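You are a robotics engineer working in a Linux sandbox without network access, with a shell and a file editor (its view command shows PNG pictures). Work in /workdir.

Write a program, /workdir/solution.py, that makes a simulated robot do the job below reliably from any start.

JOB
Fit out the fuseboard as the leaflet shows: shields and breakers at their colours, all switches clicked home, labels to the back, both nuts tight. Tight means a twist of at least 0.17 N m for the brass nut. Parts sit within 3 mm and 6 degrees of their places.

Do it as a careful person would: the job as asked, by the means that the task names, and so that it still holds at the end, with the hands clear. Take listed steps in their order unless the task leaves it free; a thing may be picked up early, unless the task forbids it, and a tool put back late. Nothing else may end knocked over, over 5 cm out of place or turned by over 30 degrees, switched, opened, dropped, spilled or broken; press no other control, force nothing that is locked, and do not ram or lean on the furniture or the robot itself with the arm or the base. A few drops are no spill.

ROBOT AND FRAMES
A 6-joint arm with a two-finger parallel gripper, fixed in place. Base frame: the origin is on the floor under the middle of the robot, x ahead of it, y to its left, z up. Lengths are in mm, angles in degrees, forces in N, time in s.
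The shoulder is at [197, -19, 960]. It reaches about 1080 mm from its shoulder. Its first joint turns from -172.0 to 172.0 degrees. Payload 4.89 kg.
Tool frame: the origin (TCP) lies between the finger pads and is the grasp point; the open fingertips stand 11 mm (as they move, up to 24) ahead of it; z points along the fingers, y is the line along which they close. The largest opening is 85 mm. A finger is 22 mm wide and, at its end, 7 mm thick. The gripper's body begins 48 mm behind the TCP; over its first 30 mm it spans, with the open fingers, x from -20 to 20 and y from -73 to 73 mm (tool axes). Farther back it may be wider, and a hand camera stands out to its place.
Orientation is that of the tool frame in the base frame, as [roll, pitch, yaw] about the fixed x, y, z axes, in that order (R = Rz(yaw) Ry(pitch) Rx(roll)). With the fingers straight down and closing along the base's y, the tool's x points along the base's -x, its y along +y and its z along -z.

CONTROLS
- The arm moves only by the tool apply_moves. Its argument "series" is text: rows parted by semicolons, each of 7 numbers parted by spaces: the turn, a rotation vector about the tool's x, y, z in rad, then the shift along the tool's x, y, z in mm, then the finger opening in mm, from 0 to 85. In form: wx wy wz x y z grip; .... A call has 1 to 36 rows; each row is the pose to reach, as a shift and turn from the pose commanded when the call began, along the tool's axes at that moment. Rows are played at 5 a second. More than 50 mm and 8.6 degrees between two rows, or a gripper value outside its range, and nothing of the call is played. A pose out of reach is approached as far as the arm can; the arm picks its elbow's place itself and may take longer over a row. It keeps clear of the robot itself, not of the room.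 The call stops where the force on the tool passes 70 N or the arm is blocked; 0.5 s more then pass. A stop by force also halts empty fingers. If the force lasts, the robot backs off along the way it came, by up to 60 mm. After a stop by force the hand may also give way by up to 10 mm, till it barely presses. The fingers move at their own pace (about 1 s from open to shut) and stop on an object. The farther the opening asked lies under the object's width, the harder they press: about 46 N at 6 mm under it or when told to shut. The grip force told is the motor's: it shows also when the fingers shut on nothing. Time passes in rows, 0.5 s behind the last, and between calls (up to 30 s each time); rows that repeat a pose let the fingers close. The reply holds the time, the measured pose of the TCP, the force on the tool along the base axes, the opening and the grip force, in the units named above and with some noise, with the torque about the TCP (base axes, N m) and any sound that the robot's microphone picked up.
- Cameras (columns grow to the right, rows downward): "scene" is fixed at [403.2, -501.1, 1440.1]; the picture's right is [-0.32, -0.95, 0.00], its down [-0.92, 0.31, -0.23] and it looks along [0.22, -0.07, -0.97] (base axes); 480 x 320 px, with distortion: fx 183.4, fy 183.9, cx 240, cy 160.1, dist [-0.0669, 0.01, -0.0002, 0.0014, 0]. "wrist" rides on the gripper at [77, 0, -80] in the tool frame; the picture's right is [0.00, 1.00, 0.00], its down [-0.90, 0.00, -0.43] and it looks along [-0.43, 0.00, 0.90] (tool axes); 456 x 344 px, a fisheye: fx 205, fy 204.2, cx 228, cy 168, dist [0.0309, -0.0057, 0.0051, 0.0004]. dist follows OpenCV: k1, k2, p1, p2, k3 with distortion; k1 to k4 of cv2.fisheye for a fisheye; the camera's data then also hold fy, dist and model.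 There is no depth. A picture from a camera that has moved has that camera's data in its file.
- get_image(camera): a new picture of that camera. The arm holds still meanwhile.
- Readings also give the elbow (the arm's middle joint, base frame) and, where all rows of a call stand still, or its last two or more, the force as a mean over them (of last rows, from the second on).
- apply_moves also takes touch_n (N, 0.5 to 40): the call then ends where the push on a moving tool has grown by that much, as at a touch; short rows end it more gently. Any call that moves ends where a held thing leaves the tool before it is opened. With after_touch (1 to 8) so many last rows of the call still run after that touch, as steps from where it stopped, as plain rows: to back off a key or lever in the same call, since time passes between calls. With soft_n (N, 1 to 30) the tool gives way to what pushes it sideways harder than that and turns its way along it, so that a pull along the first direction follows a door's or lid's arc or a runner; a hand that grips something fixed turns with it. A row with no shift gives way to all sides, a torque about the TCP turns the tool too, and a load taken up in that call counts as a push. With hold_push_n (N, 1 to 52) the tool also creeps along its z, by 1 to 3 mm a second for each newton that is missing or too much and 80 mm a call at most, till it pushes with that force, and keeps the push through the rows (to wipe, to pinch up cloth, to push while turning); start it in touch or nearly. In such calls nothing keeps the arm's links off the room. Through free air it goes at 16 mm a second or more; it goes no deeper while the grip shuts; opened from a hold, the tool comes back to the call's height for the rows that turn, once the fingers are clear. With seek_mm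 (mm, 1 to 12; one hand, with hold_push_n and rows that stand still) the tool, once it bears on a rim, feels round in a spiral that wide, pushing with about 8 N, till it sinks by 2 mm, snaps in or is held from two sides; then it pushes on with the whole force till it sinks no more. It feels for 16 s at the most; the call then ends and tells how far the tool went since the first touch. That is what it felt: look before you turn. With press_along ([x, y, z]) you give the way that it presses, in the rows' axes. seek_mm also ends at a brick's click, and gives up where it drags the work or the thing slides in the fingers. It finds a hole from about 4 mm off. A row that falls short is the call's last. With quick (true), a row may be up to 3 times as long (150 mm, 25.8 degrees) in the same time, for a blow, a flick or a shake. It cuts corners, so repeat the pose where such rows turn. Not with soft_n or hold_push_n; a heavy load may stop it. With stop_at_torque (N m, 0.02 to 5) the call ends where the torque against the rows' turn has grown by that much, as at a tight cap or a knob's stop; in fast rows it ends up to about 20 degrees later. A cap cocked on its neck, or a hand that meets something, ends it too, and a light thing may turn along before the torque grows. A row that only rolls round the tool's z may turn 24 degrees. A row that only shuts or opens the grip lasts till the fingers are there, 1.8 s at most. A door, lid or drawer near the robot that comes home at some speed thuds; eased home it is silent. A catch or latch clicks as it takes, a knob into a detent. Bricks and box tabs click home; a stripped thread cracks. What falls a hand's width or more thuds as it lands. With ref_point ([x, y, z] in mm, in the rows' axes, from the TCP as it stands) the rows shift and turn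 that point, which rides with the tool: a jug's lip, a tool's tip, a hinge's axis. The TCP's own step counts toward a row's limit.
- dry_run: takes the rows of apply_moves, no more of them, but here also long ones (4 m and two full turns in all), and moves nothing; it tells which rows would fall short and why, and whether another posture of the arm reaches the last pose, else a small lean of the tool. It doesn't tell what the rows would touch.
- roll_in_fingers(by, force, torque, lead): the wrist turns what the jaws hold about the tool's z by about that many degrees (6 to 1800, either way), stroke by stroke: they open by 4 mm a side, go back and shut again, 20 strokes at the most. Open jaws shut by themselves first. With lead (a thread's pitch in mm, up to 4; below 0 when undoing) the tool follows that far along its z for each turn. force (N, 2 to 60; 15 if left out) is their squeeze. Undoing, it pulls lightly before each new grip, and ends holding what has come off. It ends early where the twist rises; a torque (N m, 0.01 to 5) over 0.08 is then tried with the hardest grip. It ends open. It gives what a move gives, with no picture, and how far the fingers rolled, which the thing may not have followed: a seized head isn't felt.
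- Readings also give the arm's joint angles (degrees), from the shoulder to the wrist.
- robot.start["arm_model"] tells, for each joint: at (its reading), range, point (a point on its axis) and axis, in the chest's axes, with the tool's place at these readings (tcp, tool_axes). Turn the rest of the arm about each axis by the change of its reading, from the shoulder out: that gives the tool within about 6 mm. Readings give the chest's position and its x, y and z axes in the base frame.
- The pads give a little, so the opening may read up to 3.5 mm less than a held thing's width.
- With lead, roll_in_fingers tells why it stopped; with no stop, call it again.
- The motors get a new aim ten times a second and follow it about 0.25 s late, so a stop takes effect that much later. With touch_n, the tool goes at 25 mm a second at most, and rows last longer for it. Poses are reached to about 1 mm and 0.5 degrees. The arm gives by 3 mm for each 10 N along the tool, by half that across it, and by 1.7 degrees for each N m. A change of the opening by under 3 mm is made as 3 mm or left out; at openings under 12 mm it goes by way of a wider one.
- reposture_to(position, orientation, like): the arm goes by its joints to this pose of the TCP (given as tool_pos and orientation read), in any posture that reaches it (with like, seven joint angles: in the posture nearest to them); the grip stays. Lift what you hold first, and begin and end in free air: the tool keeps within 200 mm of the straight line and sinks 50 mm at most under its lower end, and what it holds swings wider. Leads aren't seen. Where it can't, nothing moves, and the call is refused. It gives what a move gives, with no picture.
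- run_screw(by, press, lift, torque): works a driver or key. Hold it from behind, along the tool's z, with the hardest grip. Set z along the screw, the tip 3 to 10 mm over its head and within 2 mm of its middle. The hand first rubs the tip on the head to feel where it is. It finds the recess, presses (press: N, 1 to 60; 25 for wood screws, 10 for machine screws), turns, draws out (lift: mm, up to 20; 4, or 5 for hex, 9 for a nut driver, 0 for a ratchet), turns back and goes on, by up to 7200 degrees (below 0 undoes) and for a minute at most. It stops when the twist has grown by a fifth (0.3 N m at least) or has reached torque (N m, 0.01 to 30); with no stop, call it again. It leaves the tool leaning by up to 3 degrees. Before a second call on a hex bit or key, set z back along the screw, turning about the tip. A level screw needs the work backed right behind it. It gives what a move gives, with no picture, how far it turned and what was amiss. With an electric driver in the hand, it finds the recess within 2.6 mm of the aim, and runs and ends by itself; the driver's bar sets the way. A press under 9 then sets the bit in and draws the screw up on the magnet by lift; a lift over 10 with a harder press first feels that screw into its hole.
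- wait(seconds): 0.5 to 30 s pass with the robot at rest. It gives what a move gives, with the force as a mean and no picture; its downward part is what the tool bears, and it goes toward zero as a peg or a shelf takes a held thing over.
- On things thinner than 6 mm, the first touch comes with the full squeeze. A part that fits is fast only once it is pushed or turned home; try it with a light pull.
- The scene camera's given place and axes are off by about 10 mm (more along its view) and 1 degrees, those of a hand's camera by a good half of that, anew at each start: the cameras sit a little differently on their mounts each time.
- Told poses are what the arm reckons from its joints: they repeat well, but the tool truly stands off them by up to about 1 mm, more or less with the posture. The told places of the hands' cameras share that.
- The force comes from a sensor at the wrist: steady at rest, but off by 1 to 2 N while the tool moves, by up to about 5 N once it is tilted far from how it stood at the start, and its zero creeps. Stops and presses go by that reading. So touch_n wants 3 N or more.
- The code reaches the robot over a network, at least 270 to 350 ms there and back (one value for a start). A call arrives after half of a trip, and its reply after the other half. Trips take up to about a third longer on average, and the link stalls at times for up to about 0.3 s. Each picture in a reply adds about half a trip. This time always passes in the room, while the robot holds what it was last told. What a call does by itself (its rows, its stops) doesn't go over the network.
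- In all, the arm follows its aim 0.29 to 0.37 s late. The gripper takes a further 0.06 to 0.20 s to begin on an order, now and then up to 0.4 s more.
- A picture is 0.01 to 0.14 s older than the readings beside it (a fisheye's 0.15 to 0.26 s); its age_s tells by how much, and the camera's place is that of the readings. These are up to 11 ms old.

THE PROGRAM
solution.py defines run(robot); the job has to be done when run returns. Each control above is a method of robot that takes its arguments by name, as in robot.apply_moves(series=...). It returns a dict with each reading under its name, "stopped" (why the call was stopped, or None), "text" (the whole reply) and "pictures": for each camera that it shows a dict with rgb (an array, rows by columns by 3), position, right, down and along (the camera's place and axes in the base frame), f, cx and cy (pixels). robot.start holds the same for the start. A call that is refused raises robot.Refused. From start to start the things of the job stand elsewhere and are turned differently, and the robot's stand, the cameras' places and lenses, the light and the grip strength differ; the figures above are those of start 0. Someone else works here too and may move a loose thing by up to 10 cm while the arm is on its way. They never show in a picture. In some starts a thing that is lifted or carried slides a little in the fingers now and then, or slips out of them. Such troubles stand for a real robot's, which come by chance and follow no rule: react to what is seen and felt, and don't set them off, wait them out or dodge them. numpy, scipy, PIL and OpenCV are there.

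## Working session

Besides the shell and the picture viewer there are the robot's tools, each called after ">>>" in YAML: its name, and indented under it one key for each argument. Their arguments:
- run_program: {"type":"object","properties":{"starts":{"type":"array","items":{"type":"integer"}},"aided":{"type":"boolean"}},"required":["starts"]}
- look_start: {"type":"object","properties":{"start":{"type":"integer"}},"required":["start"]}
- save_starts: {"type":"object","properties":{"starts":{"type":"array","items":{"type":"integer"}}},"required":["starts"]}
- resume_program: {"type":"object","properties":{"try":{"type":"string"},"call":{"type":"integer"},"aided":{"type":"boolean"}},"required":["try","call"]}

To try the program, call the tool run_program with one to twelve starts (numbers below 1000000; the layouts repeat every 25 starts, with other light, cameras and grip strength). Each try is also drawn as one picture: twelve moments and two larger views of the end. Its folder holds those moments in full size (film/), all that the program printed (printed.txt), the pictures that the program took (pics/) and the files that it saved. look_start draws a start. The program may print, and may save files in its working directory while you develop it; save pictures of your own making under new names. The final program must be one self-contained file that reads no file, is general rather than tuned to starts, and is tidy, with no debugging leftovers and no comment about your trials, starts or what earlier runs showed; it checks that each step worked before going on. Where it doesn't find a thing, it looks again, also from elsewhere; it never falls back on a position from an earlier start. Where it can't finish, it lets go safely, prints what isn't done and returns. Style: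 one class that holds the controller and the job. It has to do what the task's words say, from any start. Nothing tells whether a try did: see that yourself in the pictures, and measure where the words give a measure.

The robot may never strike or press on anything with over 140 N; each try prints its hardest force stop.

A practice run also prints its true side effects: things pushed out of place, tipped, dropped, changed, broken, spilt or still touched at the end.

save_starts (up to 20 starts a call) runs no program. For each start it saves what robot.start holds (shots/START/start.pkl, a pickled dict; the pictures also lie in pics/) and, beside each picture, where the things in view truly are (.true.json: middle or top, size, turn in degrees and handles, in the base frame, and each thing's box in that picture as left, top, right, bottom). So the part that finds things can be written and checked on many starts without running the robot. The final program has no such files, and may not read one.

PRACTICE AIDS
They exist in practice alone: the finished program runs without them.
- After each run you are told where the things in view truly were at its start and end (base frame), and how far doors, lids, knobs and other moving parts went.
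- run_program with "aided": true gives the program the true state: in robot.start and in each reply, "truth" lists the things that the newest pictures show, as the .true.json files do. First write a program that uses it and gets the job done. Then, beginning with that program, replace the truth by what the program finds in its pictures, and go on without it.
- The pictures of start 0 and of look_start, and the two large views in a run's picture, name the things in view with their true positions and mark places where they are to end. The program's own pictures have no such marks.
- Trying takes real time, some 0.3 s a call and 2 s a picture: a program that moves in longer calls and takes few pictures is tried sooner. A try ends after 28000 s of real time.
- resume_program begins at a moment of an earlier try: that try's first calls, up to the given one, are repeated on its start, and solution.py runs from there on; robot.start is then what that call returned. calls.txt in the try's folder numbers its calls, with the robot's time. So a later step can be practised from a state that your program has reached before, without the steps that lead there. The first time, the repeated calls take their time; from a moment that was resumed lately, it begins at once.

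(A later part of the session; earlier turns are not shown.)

View /tmp/a.png

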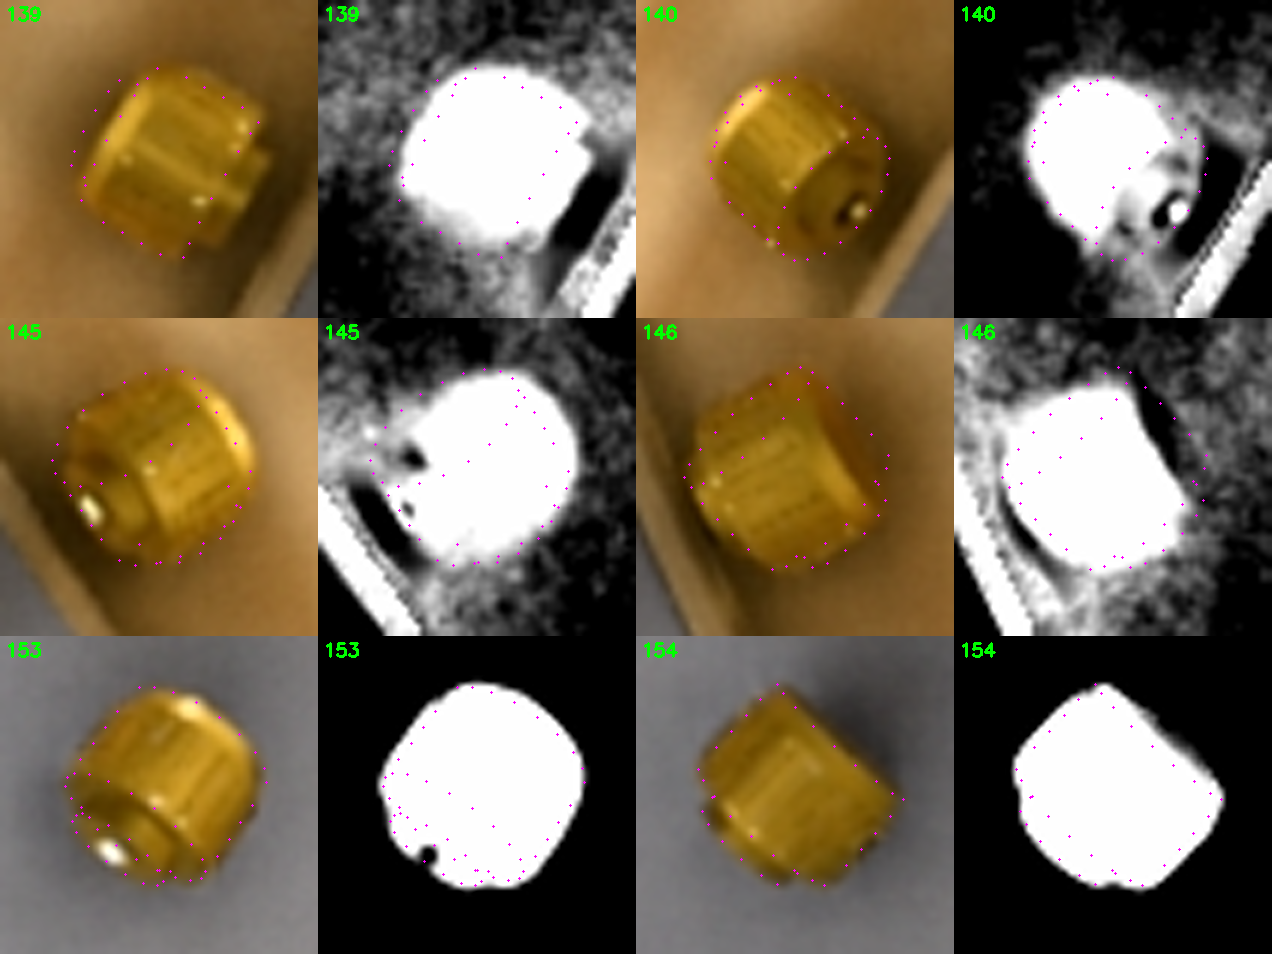

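```bash
cd /workdir/dev; ls; wc -l p[0-9]_*.py footer.py; cat p1_geometry.py p2_shapes.py
```

```text
__pycache__
all.sh
build.py
dv.py
e1.py
e2.py
ed.py
ex.py
footer.py
geo.py
he0.npy
lib0.py
meas.py
meas0.pkl
meas1.pkl
meas2.py
p1_geometry.py
p2_shapes.py
p3_vision.py
p4_search.py
p5_planning.py
p6_job.py
prog.py
show.py
survey_sol.py
sv.py
sv2.py
t1.py
t_cal.py
t_col.py
t_col2.py
t_col3.py
t_dim.py
t_f.py
t_find.py
t_ih.py
t_ih2.py
t_keep.py
t_map.py
t_mem.py
t_nut.py
t_nut2.py
t_ov.py
t_plan.py
t_z.py
t_z2.py
  177 p1_geometry.py
  209 p2_shapes.py
  205 p3_vision.py
  315 p4_search.py
  233 p5_planning.py
  564 p6_job.py
   83 footer.py
 1786 total
"""Fit out the fuseboard: shields, breakers, main switch, cover frame and two brass nuts.

The hand camera is calibrated on the board, and every part is found by fitting its shape to several
pictures. A planner picks grasps that are clear of the surroundings, and stands a toppled part up
or lays it down anew where it cannot go to its place in one go. Each step is checked by eye or feel.

Lengths are in mm. Poses are 4 x 4 matrices in the robot's base frame. The board frame has its
origin on the mat under the middle of the row of pockets, x to the right and y to the back.
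"""
import itertools
from functools import partial
from types import SimpleNamespace as Record

import cv2
import numpy as np
from numpy.linalg import inv, norm
from scipy.ndimage import gaussian_filter1d
from scipy.optimize import least_squares, linear_sum_assignment
from scipy.spatial.transform import Rotation

# ------------------------------------------------------------------------------------------ poses

EYE = np.eye(3)
UP = EYE[2]
FINGERS_DOWN = np.diag([1.0, -1.0, -1.0])


def pose(rotation=EYE, position=(0, 0, 0)):
    """The pose, or the stack of poses, with this rotation and position."""
    rotation, position = np.asarray(rotation, float), np.asarray(position, float)
    out = np.zeros(np.broadcast_shapes(rotation.shape[:-2], position.shape[:-1]) + (4, 4))
    out[..., :3, :3], out[..., :3, 3], out[..., 3, 3] = rotation, position, 1
    return out


def shift(x, y, z):
    return pose(EYE, (x, y, z))


def turn(axis, degrees):
    return Rotation.from_euler(axis, degrees, degrees=True).as_matrix()


def twist(step):
    """The pose for a shift (first three numbers) and a rotation vector in degrees (last three)."""
    step = np.asarray(step, float)
    return pose(Rotation.from_rotvec(step[..., 3:], degrees=True).as_matrix(), step[..., :3])


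def untwist(T):
    return np.concatenate([T[..., :3, 3], Rotation.from_matrix(T[..., :3, :3]).as_rotvec(degrees=True)], -1)


def apply(T, points):
    """Points moved by a pose; a stack of poses gives a stack of point sets."""
    points = np.asarray(points, T.dtype)
    if T.ndim == 2:
        return points @ T[:3, :3].T + T[:3, 3]
    return points @ np.swapaxes(T[..., :3, :3], -1, -2) + T[..., None, :3, 3]


def moved(T, by):
    """The pose shifted along the base axes."""
    return pose(EYE, by) @ T


def apart(A, B):
    """Distance and angle between two poses."""
    step = untwist(inv(A) @ B)
    return norm(step[..., :3], axis=-1), norm(step[..., 3:], axis=-1)


def line(A, B, mm=40.0, degrees=7.5):
    """Poses from A (left out) straight to B, in steps no longer than given."""
    step = untwist(inv(A) @ B)
    count = int(np.ceil(max(1, norm(step[:3]) / mm, norm(step[3:]) / degrees)))
    return list(A @ twist(np.arange(1, count + 1)[:, None] / count * step))


def lean(direction):
    """Angle of a unit vector from the vertical."""
    return np.degrees(np.arccos(np.clip(direction[..., 2], -1, 1)))


def heading_of(direction):
    return np.degrees(np.arctan2(direction[..., 1], direction[..., 0]))


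def level(T):
    """The pose stood upright, with the heading of its x axis kept."""
    return pose(turn('z', heading_of(T[:3, 0])), T[:3, 3])


def dot(a, b):
    return (a * b).sum(-1)


# -------------------------------------------------------------------------------------------- arm

ARM_ROOT = np.array([60.0, 0.0, 960.0])
UPPER_ARM, FOREARM, WRIST_ASIDE, WRIST_AHEAD, HAND_LENGTH = 425.0, 392.0, 134.0, 100.0, 242.0
JOINT_LOW = np.array([-165, -60, 14, -30, 32, -168])
JOINT_HIGH = np.array([60, 100, 155, 222, 136, 168])


def arm_axes(first):
    """The directions ahead of and to the left of the arm for angles (rad) of its first joint."""
    c, s = np.cos(first), np.sin(first)
    return np.stack([c, s, 0 * c], -1), np.stack([-s, c, 0 * c], -1)


def joints_for(T):
    """The six joint angles, elbow up, for tool poses; NaN where one is out of reach."""
    x, z = T[..., :3, 0], T[..., :3, 2]
    wrist = T[..., :3, 3] - HAND_LENGTH * z - ARM_ROOT
    with np.errstate(invalid='ignore', divide='ignore'):
        q1 = np.arctan2(wrist[..., 1], wrist[..., 0]) - np.arcsin(WRIST_ASIDE / norm(wrist[..., :2], axis=-1))
        ahead, left = arm_axes(q1)
        link = np.cross(z, left)
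        link /= norm(link, axis=-1, keepdims=True)
        end = wrist - WRIST_AHEAD * link
        r, h = dot(end, ahead), end[..., 2]
        q3 = np.arccos((r * r + h * h - UPPER_ARM ** 2 - FOREARM ** 2) / (2 * UPPER_ARM * FOREARM))
        q2 = np.arctan2(r, h) - np.arctan2(FOREARM * np.sin(q3), UPPER_ARM + FOREARM * np.cos(q3))
        q4 = q2 + q3 + np.arctan2(link[..., 2], dot(link, ahead))
        q5 = np.arccos(dot(z, left))
        q6 = np.arctan2(dot(np.cross(x, link), z), -dot(link, x))
    return np.degrees(np.stack([q1, q2, q3, q4, q5, q6], -1))


def arm_chain(joints):
    """The tool pose for joint angles, and points along the forearm and the wrist."""
    q1, q2, q3, q4, q5, q6 = np.moveaxis(np.radians(joints)[..., None], -2, 0)
    ahead, left = arm_axes(q1[..., 0])
    elbow = ARM_ROOT + UPPER_ARM * (np.sin(q2) * ahead + np.cos(q2) * UP)
    end = elbow + FOREARM * (np.sin(q2 + q3) * ahead + np.cos(q2 + q3) * UP)
    link = np.cos(q4 - q2 - q3) * ahead + np.sin(q4 - q2 - q3) * UP
    wrist = end + WRIST_ASIDE * left + WRIST_AHEAD * link
    z = np.cos(q5) * left + np.sin(q5) * np.cross(left, link)
    x = -np.cos(q6) * link - np.sin(q6) * np.cross(z, link)
    points = [(elbow + end) / 2, end - 15 * left, end + 60 * left, end + WRIST_ASIDE * left - 20 * link,
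              end + WRIST_ASIDE * left + 40 * link, wrist - 20 * z, wrist + 30 * z]
    return pose(np.stack([x, np.cross(z, x), z], -1), wrist + HAND_LENGTH * z), np.stack(points, -2)


def swing_limit(joints):
    """The lowest angle of the first joint at which the arm is clear of its own stand."""
    return -108 - 0.5 * np.maximum(joints[..., 1] - 32, 0)


def allowed(joints):
    """Whether the arm is inside its limits."""
    with np.errstate(invalid='ignore'):
        return (joints[..., 0] > swing_limit(joints)) & ((joints > JOINT_LOW) & (joints < JOINT_HIGH)).all(-1)


def joint_line(a, b):
    """Tool poses, each within a row's limits of the one before, as the joints go from a to b."""
    path = arm_chain(a + np.linspace(0, 1, 21)[:, None] * (b - a))[0]
    mm, degrees = apart(path[:-1], path[1:])
    count = int(np.ceil(20 * max(mm.max() / 42, degrees.max() / 7.8, 0.01)))
    return arm_chain(a + np.arange(1, count + 1)[:, None] / count * (b - a))[0]


def fingertip(gap):
    """How far the fingertips stand ahead of the TCP at this opening."""
    return np.sqrt(57.5 ** 2 - (gap / 2 - 5.5) ** 2) - 33


CAMERA_MOUNT = pose(turn('y', -25.53) @ turn('z', 90), (76.3, -1.0, -80.2))


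def camera_at(position, heading, tilt=0.0):
    """The tool pose that puts the camera at a place. It stands off the tool towards the heading;
    tilt raises its view on the fingers' side."""
    rotation = turn('z', heading) @ FINGERS_DOWN @ turn('y', -tilt)
    return pose(rotation, np.asarray(position) - rotation @ CAMERA_MOUNT[:3, 3])


# ----------------------------------------------------------------------------------------- shapes

COLOURS = ('green', 'red', 'yellow', 'blue', 'orange', 'white')
MATERIALS = COLOURS + ('dark', 'brass', 'grey', 'brown', 'label')
POCKETS = -98.0 + 30 * np.arange(6)
MAIN_POCKET, STUD, SWATCH_ROW = 93.0, 148.0, -56.3
BOARD_TOP, POCKET_FLOOR, BOSS_TOP, STUD_TOP, TABLE = 40.0, 35.0, 49.3, 72.7, -12.0
RACKS, RACK_TOP = ((286.0, -143.5), (286.0, -23.5)), 26.0
HOLDER, HOLDER_TOP = (-325.0, 31.0), 18.0
CORNERS = np.array(list(itertools.product((-1, 1), repeat=3)))


def box(x, y, z):
    """Centre and half size of a box given by its ranges; one number is a range about zero."""
    low, high = np.array([(-r, r) if np.isscalar(r) else r for r in (x, y, z)], float).T
    return np.r_[(low + high) / 2, (high - low) / 2]


def around(middle, half):
    return middle - half, middle + half


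def edge(a, b, facing, also_facing, spacing, rounded=False):
    """Samples of an edge: place, direction, the normals on its two sides, whether it only shows
    as the outline of a round surface, and the length that a sample stands for."""
    count = int(np.ceil(norm(b - a) / spacing))
    places = a + (0.05 + 0.9 * (np.arange(count)[:, None] + 0.5) / count) * (b - a)
    return np.c_[places, np.tile(np.r_[(b - a) / norm(b - a), facing, also_facing, rounded, norm(b - a) / count], (count, 1))]


def box_edges(solid, spacing, footed=True):
    found = []
    for k, s, t in itertools.product(range(3), (-1, 1), (-1, 1)):
        one, other, along = s * EYE[k - 1], t * EYE[k - 2], solid[3:] * EYE[k]
        if footed or one[2] + other[2] >= 0 and min(one[2], other[2]) >= 0:
            middle = solid[:3] + solid[3:] * (one + other)
            found.append(edge(middle - along, middle + along, one, other, spacing))
    return np.vstack(found)


def frame_edges(x, y, z, spacing):
    """The four sides of a level rectangle that faces up."""
    flat = box(x, y, (z, z))
    corners = flat[:3] + flat[3:] * np.array([(-1, -1, 0), (1, -1, 0), (1, 1, 0), (-1, 1, 0)])
    return np.vstack([edge(corners[k - 1], corners[k], UP, UP, spacing) for k in range(4)])


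def spokes(count, offset=0.0):
    angle = (np.arange(count) + offset) * 2 * np.pi / count
    return np.c_[np.cos(angle), np.sin(angle), 0 * angle]


def ring_edges(centre, radius, count, facing=UP, walled=True):
    out, face = spokes(count), np.tile(facing, (count, 1))
    return np.c_[centre + radius * out, np.cross(UP, out), face, out if walled else face,
                 np.tile((0, 2 * np.pi * radius / count), (count, 1))]


def tube_edges(x, radius, low, high, spacing):
    return np.vstack([edge(radius * out + (x, 0, low), radius * out + (x, 0, high), before, after, spacing, True)
                      for out, before, after in zip(spokes(36), spokes(36, -0.5), spokes(36, 0.5))])


def inside(points, solid, margin=0.0):
    return (abs(points - solid[:3]) <= solid[3:] + margin).all(-1)


def box_skin(solid, material, spacing):
    """Samples of a box's faces: place, normal, area and material."""
    found = []
    for k, side in itertools.product(range(3), (-1, 1)):
        counts = np.where(np.arange(3) == k, 1, np.ceil(2 * solid[3:] / spacing)).astype(int)
        grid = (np.indices(counts).reshape(3, -1).T + 0.5) / counts * 2 - 1 + side * EYE[k]
        area = 4 * solid[3:].prod() / solid[3 + k] / len(grid)
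        rest = np.r_[side * EYE[k], area, MATERIALS.index(material)]
        found.append(np.c_[solid[:3] + grid * solid[3:], np.tile(rest, (len(grid), 1))])
    return np.vstack(found)


def shape_of(kind, pieces, marks=(), paints=(), **more):
    """A shape made of boxes, each given with its material and the spacing of its samples."""
    boxes = np.array([solid for solid, _, _ in pieces])
    skin = np.vstack([box_skin(*piece) for piece in pieces])
    edges = np.vstack([box_edges(solid, min(spacing, 8)) for solid, _, spacing in pieces] + list(marks))
    for solid in boxes:
        skin = skin[~inside(skin[:, :3] + 0.1 * skin[:, 3:6], solid)]
        edges = edges[~inside(edges[:, :3] + 0.1 * (edges[:, 6:9] + edges[:, 9:12]), solid, 0.01)]
    for region, material in paints:
        skin[inside(skin[:, :3], region), 7] = MATERIALS.index(material)
    return Record(kind=kind, boxes=boxes, skin=skin, edges=edges, material=pieces[0][1], **more)


STANDING = [EYE]
ON_SIDE = [turn('y', 90), turn('y', -90)]
ON_END = [turn('x', 90), turn('x', -90)]


def shield_shape(index):
    slots = [frame_edges(5.5 - index / 2, around(y, 1.7), 7, 6) for y in (-16, 16)]
    return shape_of('shield', [(box(13, 29, 7), COLOURS[index], 6)], slots, turns=180,
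                    stances=STANDING + ON_SIDE[:1] + [turn('y', 45), turn('y', -45)])


def switch_shape(kind, body, material, toggle, blades, label_from, colour, weight):
    """A breaker or the main switch: a body with a toggle and a label on top and two blades below."""
    width, top = body[3], body[2] + body[5]
    pieces = [(body, material, 7), (toggle, colour, 5)]
    pieces += [(box(blades[0], around(y, 1.4), (blades[1], body[2] - body[5])), 'brass', 5) for y in (-16, 16)]
    label = edge(np.array([-width, label_from, top]), np.array([width, label_from, top]), UP, UP, 6)
    shape = shape_of(kind, pieces, [label], [(box(width, (label_from, 26), around(top, 0.1)), colour)],
                     stances=STANDING + ON_SIDE + ON_END, turns=360)
    shape.skin[shape.skin[:, 7] != MATERIALS.index(material), 6] *= weight
    return shape


def nut_shape():
    def band(radius, z, count, area, facing=None, material='brass'):
        normals = spokes(count) if facing is None else np.tile(facing, (count, 1))
        return np.c_[radius * spokes(count) + z * UP, normals, np.tile((area, MATERIALS.index(material)), (count, 1))]

    skin = [band(12.3, z, 16, 26) for z in (-3.5, 2, 7.5)] + [band(8, -8.5, 10, 22), band(1.5, -10.5, 3, 30, -UP, 'dark')]
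    skin += [band(radius, 10.5, count, 19, UP) for radius, count in ((2.5, 3), (6.5, 8), (10.3, 14))]
    skin += [band(6, -10.5, 8, 20, -UP), band(10.3, -6.2, 14, 19, -UP)]
    edges = [ring_edges(10.3 * UP, 12.3, 20), ring_edges(-6.2 * UP, 12.3, 20, -UP), tube_edges(0, 12.3, -5, 9, 4),
             ring_edges(-10.5 * UP, 8, 14, -UP), tube_edges(0, 8, -10, -7, 4)]
    return Record(kind='nut', boxes=np.array([box(12.3, 12.3, (-6.2, 10.5)), box(8, 8, (-10.5, -6.2))]),
                  skin=np.vstack(skin), edges=np.vstack(edges), material='brass',
                  stances=STANDING + ON_SIDE + [FINGERS_DOWN], turns=180)


def cover_shape():
    bars = [box(165, (28.7, 49), 6), box(165, (-49, -28.7), 6), box((115, 165), 28.7, 6), box((-165, -115), 28.7, 6)]
    shape = shape_of('cover', [(bar, 'brown', 14) for bar in bars], stances=STANDING, turns=180)
    holes = [ring_edges((x, 0, 6), 4, 8, walled=False) for x in (-STUD, STUD)]
    window = box_edges(box(115, 28.7, 6), 9)
    window[:, [6, 7, 9, 10]] *= -1
    shape.edges = np.vstack([box_edges(box(165, 49, 6), 10), window[window[:, 5] == 0]] + holes)
    return shape


def board_shape():
    body = box(165.2, (-73.6, 50.4), (0, BOARD_TOP))
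    edges = [frame_edges(165.2, (-73.6, 50.4), BOARD_TOP, 10),
             frame_edges(around(MAIN_POCKET, 19.6), 26.3, BOARD_TOP, 9)]
    for index, x in enumerate(POCKETS):
        edges += [frame_edges(around(x, 13.5), 29.4, BOARD_TOP, 10),
                  frame_edges(around(x, 12.6), around(SWATCH_ROW, 5.6), BOARD_TOP, 6.5)]
        edges += [frame_edges(around(x, 5.5 - index / 2), around(y, 1.6), POCKET_FLOOR, 6) for y in (-16, 16)]
    edges += [frame_edges(around(MAIN_POCKET, 7.5), around(y, 1.6), POCKET_FLOOR, 6) for y in (-16, 16)]
    boxes = [box(165.2, (-73.6, 50.4), (0, POCKET_FLOOR)), box(165.2, (-73.6, -29.6), (0, BOARD_TOP)),
             box(165.2, (29.6, 50.4), (0, BOARD_TOP))]
    for x in (-STUD, STUD):
        edges += [ring_edges((x, 0, BOSS_TOP), 11, 12), tube_edges(x, 3, BOSS_TOP + 2, STUD_TOP - 2, 4)]
        boxes += [box(around(x, 3), 3, (BOSS_TOP, STUD_TOP)), box(around(x, 11), 11, (BOARD_TOP, BOSS_TOP)),
                  box(around(0.94 * x, 26), 30, (0, BOARD_TOP))]
    return Record(kind='board', boxes=np.array(boxes), edges=np.vstack(edges), body=body)


def tray_shape():
    """The mat that everything stands on, with the two racks and the main switch's holder."""
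    stands = [box(around(x, 78.2), around(y, 30), (0, RACK_TOP)) for x, y in RACKS]
    stands.append(box(around(HOLDER[0], 27.2), around(HOLDER[1], 32.5), (0, HOLDER_TOP)))
    edges = [box_edges(stand, 9, footed=False) for stand in stands] + [frame_edges(374.8, (-237.6, 100), 0, 12)]
    edges += [frame_edges(around(x + dx, 7.4), around(y, 20.8), RACK_TOP, 9) for x, y in RACKS for dx in (-60, 0, 60)]
    stops = [box(around(x, 18), around(y, 18), (0, 14)) for x in (-162, 162) for y in (-70, 47)]
    return Record(kind='tray', boxes=np.array([box(380, (-243, 105), (TABLE, 0))] + stands + stops),
                  edges=np.vstack(edges))


SHIELDS = [shield_shape(index) for index in range(6)]
BREAKER = switch_shape('breaker', box(12, 26, (-9.8, 25.5)), 'dark', box(7, (-17.3, -9.3), (25.5, 33.5)),
                       (4, -33.3), 1.7, 'label', 2.0)
MAIN = switch_shape('main', box(18.7, 26, (-22, 28)), 'grey', box(14, (-16.3, -9.2), (28, 36)), (7, -36), 2.2,
                    'red', 3.0)
NUT, COVER, BOARD, TRAY = nut_shape(), cover_shape(), board_shape(), tray_shape()
FIXED = np.vstack([BOARD.boxes, TRAY.boxes])


def finger_boxes(gap, widest=None):
    """Boxes round the two fingers in the tool frame, for one opening or for a range of them."""
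    widest = widest or gap
    near, far, tip, base = gap / 2, widest / 2, fingertip(gap), fingertip(widest)
    one = np.array([box(11, (near, far + 7.5), (base - 38, tip)), box(8, (near, far + 13.5), (base - 38, tip - 7)),
                    box(14, (near, far + 32), (base - 57, tip - 38)), box(20, (near, far + 42), (-60, tip - 54))])
    return np.vstack([one, one * (1, -1, 1, 1, 1, 1)])


PALM = np.array([box(20, 73, (-78, -48)), box(38, 70, (-100, -78)), box(40, 42, (-160, -100)),
                 box(48, 48, (-300, -160))])
CAMERA_CASE = np.array([box((58, 100), 24, (-120, -70)), box((35, 85), 18, (-135, -95))])


def placed(T, boxes):
    """Boxes at a pose, each as a row of its centre, half size and three axes."""
    centres = apply(T, boxes[..., :3])
    axes = np.broadcast_to(np.swapaxes(T[..., None, :3, :3], -1, -2), centres.shape + (3,))
    return np.concatenate([centres, np.broadcast_to(boxes[..., 3:], centres.shape),
                           axes.reshape(centres.shape[:-1] + (9,))], -1)


def blocks_of(things):
    return np.vstack([np.zeros((0, 15))] + [placed(thing.pose, thing.shape.boxes) for thing in things])


def corners_of(blocks):
    axes = blocks[..., 6:].reshape(blocks.shape[:-1] + (3, 3))
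    return blocks[..., None, :3] + (CORNERS * blocks[..., None, 3:6]) @ axes
```

```bash
cd /workdir/dev; cat p3_vision.py
```

```text
# --------------------------------------------------------------------------------------- pictures

def view_of(picture, correction, gap):
    """A picture of the hand camera, with the camera's told pose corrected by its calibration."""
    axes = Rotation.from_matrix(np.array([picture['right'], picture['down'], picture['along']]).T).as_matrix()
    told = pose(axes, picture['position'])
    tool = told @ inv(CAMERA_MOUNT)
    return Record(rgb=picture['rgb'].astype(np.float32), told=told, camera=told @ correction, tool=tool,
                  hand=placed(tool, np.vstack([finger_boxes(gap), PALM[:2]])), lens=np.r_[picture['dist'][::-1], 1],
                  focal=np.array([picture['f'], picture['fy']]), centre=np.array([picture['cx'], picture['cy']]))


def pixels_of(view, seen):
    """The pixels of points given in the camera's frame."""
    off_axis = np.hypot(seen[..., 0], seen[..., 1]) + 1e-6
    angle = np.arctan2(off_axis, seen[..., 2])
    scale = angle * np.polyval(view.lens.astype(seen.dtype), angle * angle) / off_axis
    return seen[..., :2] * scale[..., None] * view.focal.astype(seen.dtype) + view.centre.astype(seen.dtype)


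def project(view, points):
    return pixels_of(view, apply(inv(view.camera), points))


def in_picture(view, pixels, border=3):
    height, width = view.rgb.shape[:2]
    offset = pixels - view.centre
    return (dot(offset, offset) < (width / 2 - 5 - border) ** 2) & (abs(pixels[..., 1] - height / 2) < height / 2 - border)


def rays_of(view, pixels):
    """Unit directions in the base frame through pixels."""
    plane = (pixels - view.centre) / view.focal
    radius, angles = norm(plane, axis=-1, keepdims=True) + 1e-9, np.linspace(0, 1.5, 200)
    angle = np.interp(radius, angles * np.polyval(view.lens, angles ** 2), angles)
    return np.concatenate([plane / radius * np.sin(angle), np.cos(angle)], -1) @ view.camera[:3, :3].T


def sample(image, pixels):
    """An image's values at a table of pixels."""
    return cv2.remap(image, pixels.astype(np.float32), None, cv2.INTER_LINEAR, borderMode=cv2.BORDER_REPLICATE)


def reach_of(origin, rays, blocks, grown=0.0):
    """How far rays from one point go until they enter each block; infinite where they miss it."""
    axes = blocks[:, 6:].reshape(-1, 3, 3)
    middle, half = axes @ (blocks[:, :3] - origin)[..., None], np.maximum(blocks[:, 3:6, None] + grown, 0.3)
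    slowness = 1 / ((axes @ rays.T).astype(np.float32) + 1e-9)
    middle, spread = middle.astype(np.float32) * slowness, half.astype(np.float32) * abs(slowness)
    near, far = (middle - spread).max(1), (middle + spread).min(1)
    return np.where((far > near) & (near > 0), near, np.inf)


def unhidden(view, points, blocks):
    """Which points neither the hand nor any of the blocks hides from the camera."""
    eye = view.camera[:3, 3]
    distance = norm(points - eye, axis=1)
    rays = (points - eye) / distance[:, None]
    free = reach_of(eye, rays, view.hand, 1.0).min(0)
    return np.minimum(free, reach_of(eye, rays, blocks, -0.7).min(0, initial=np.inf)) > distance - 1


def colours_at(view, points, blocks=np.zeros((0, 15))):
    """The colours of those points that the view shows."""
    pixels = project(view, points)
    return sample(view.rgb, pixels[None])[0][in_picture(view, pixels) & unhidden(view, points, blocks)]


# ------------------------------------------------------------------------------- fitting by edges

def match_edges(view, T, shape, blocks, span):
    """The visible edge samples of a shape, each with the nearest strong edge of the picture across it."""
    edges, eye = shape.edges, apply(inv(T), view.camera[:3, 3])
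    towards = eye - edges[:, :3]
    towards /= norm(towards, axis=1, keepdims=True)
    one, other = dot(towards, edges[:, 6:9]), dot(towards, edges[:, 9:12])
    edges = edges[np.where(edges[:, 12] > 0, one * other < 0, np.maximum(one, other) > 0.15)]
    points = apply(T, edges[:, :3])
    pixels = project(view, points)
    along = project(view, apply(T, edges[:, :3] + edges[:, 3:6])) - pixels
    length = norm(along, axis=1)
    solid = blocks if shape is NUT else np.vstack([blocks, placed(T, shape.boxes)])
    keep = in_picture(view, pixels) & (length > 0.3) & unhidden(view, points, solid)
    if not keep.any():
        return None
    pixels, along = pixels[keep], along[keep] / length[keep, None]
    across, steps = along[:, ::-1] * (1, -1), np.arange(-span - 1.5, span + 1.6, 0.5)
    lines = pixels[:, None] + steps[:, None] * across[:, None]
    profile = sum(sample(view.rgb, lines + side * along[:, None]) for side in (-1, 0, 1)) / 3
    slope = 2 * norm(gaussian_filter1d(profile, 1.2, axis=1, order=1, mode='nearest'), axis=2)
    before, here, after = slope[:, :-2], slope[:, 1:-1], slope[:, 2:]
    peaks = np.where((here > before) & (here >= after), here, 0)
    best = np.arange(len(pixels)), (np.sqrt(peaks) * np.exp(-(steps[1:-1] / span) ** 2)).argmax(1)
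    bend = np.minimum(before[best] - 2 * here[best] + after[best], -1e-6)
    offset = steps[1:-1][best[1]] + np.clip((before[best] - after[best]) / bend, -1, 1) / 4
    return Record(view=view, points=edges[keep, :3], pixels=pixels + offset[:, None] * across, across=across,
                  offset=offset, weight=np.clip(10 * peaks[best] / (profile.mean((1, 2)) + 30) - 0.15, 0, 1))


def misfit(match, seen):
    """How far a match's samples lie off their edges, for one or several poses in the camera's frame."""
    return dot(pixels_of(match.view, apply(seen, match.points)) - match.pixels, match.across)


def robust_step(residuals, weights, drift, spread, span):
    """A Gauss-Newton step from residuals at a point (first row) and at small steps off it."""
    slopes, step = (residuals[1:] - residuals[0]) / NUDGE, np.zeros(len(drift))
    for _ in range(5):
        trust = slopes * weights / (1 + ((residuals[0] + step @ slopes) / (0.25 * span)) ** 2)
        step = -np.linalg.solve(trust @ slopes.T + np.diag(1 / spread ** 2), trust @ residuals[0] + drift / spread ** 2)
    return step


NUDGE = 0.01
NUDGES = twist(np.vstack([np.zeros(6), NUDGE * np.eye(6)]))


def fit_edges(views, T, shape, blocks, spans, spread=(5,) * 6, frame=np.eye(4)):
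    """A pose refined on the edges in some views, and the share of its edges that the views bear out.
    The spread tells how far it is expected to move along and about the axes of a frame on the shape."""
    first, share, nudges = T @ frame, 0.0, frame @ NUDGES @ inv(frame)
    for span in spans:
        matches = [m for m in (match_edges(view, T, shape, blocks, span) for view in views) if m]
        if not matches:
            break
        residuals = np.hstack([misfit(m, inv(m.view.camera) @ T @ nudges) for m in matches])
        weights = np.hstack([m.weight for m in matches])
        share = np.mean(np.sqrt(weights) * np.exp(-residuals[0] ** 2 / 2))
        step = robust_step(residuals, weights, untwist(inv(first) @ T @ frame), np.array(spread, float), span)
        T = T @ frame @ twist(step) @ inv(frame)
    return T, share


def calibrate(views, board, correction, spans):
    """The board's pose and the camera's correction that together fit views from several sides."""
    still = np.repeat(NUDGES[:1], 6, 0)
    board_nudges, camera_nudges = np.vstack([NUDGES, still]), np.vstack([NUDGES[:1], still, NUDGES[1:]])
    spread = np.array([5, 5, 5, 0.002, 0.002, 2, 5, 5, 5, 1, 1, 1])
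    for span in spans:
        matches = [m for m in (match_edges(view, board, BOARD, blocks_of([]), span) for view in views) if m]
        residuals = np.hstack([misfit(m, inv(m.view.camera @ camera_nudges) @ board @ board_nudges) for m in matches])
        step = robust_step(residuals, np.hstack([m.weight for m in matches]), np.zeros(12), spread, span)
        board, correction = board @ twist(step[:6]), correction @ twist(step[6:])
        for view in views:
            view.camera = view.told @ correction
    return board, correction, np.mean(abs(residuals[0]) < 1)


# ------------------------------------------------------------------------------- finding the board

SWATCHES = np.c_[POCKETS, np.full(6, SWATCH_ROW), np.full(6, BOARD_TOP)]
PLAIN_TOP = np.array([(x, y, BOARD_TOP) for x in range(-150, 151, 20) for y in (-40, 40)])
BESIDE_BOARD = np.array([(x, y, 0) for x in range(-180, 181, 20) for y in (-105, -160)]
                        + [(x, y, 0) for x in (-200, 200) for y in range(-80, 81, 20)])


def blobs_of(strength, levels):
    """The weighted middles of the patches where a map passes one of some levels."""
    found, (rows, columns) = [], np.indices(strength.shape)
    for cut in levels:
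        count, labels = cv2.connectedComponents((strength > cut).astype(np.uint8))
        x, y, mass = (np.bincount(labels.ravel(), (v * (strength - cut)).ravel(), count) for v in (columns, rows, 1))
        middles = [np.array([x[k], y[k]]) / mass[k] for k in range(1, count) if mass[k] > 0.15]
        found += [middle for middle in middles if all(norm(middle - other) > 2 for other in found)]
    return found


def spot_board(view):
    """The board's pose from its row of swatches in one view, checked on its edges; or None."""
    r, g, b = np.moveaxis(view.rgb / (view.rgb.max(-1, keepdims=True) + 30), -1, 0)
    greens, blues = blobs_of(g - np.maximum(r, b), (0.12, 0.04)), blobs_of(b - (r + g) / 2, (0.22, 0.1))
    best = (0.5, None)
    for pair in itertools.product(greens, blues):
        rays = rays_of(view, np.array(pair))
        green, blue = rays / -rays[:, 2:]
        drop = (POCKETS[3] - POCKETS[0]) / (norm(blue - green) + 1e-6)
        if rays[:, 2].max() > -0.3 or not 100 < drop < 600:
            continue
        board = pose(turn('z', heading_of(blue - green)), view.camera[:3, 3] + drop * green) @ shift(*-SWATCHES[0])
        _, red, yellow, _, orange, _ = sample(view.rgb, project(view, apply(board, SWATCHES))[None])[0]
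        if red[0] < 1.25 * red[1] or yellow[1] < 1.15 * yellow[2] or orange[0] < 1.15 * orange[2]:
            continue
        top, mat = (colours_at(view, apply(board, points)).mean(1) for points in (PLAIN_TOP, BESIDE_BOARD))
        if min(len(top), len(mat)) > 8 and np.percentile(top, 20) > 1.1 * np.percentile(mat, 65):
            board, share = fit_edges([view], board, BOARD, blocks_of([]), (4, 3, 2, 2), (8, 8, 8, 0.5, 0.5, 2))
            best = max(best, (share, board), key=lambda option: option[0])
    return best[1]


def rough_calibration(sightings):
    """The board's pose and the camera's correction that agree best with its poses in single views."""
    marks = np.array([(x, y, BOARD_TOP) for x in (-100, 100) for y in (-56, 30)])

    def unpack(x):
        return level(sightings[0][1]) @ twist(np.r_[x[:3], 0, 0, x[3]]), twist(x[4:])

    def residuals(x):
        board, correction = unpack(x)
        errors = [pixels_of(view, apply(inv(view.told @ correction) @ board, marks)) - project(view, apply(seen, marks))
                  for view, seen in sightings]
        return np.r_[np.ravel(errors), x[4:7] / 12, x[7:]]

    return unpack(least_squares(residuals, np.zeros(10), loss='soft_l1').x)
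```

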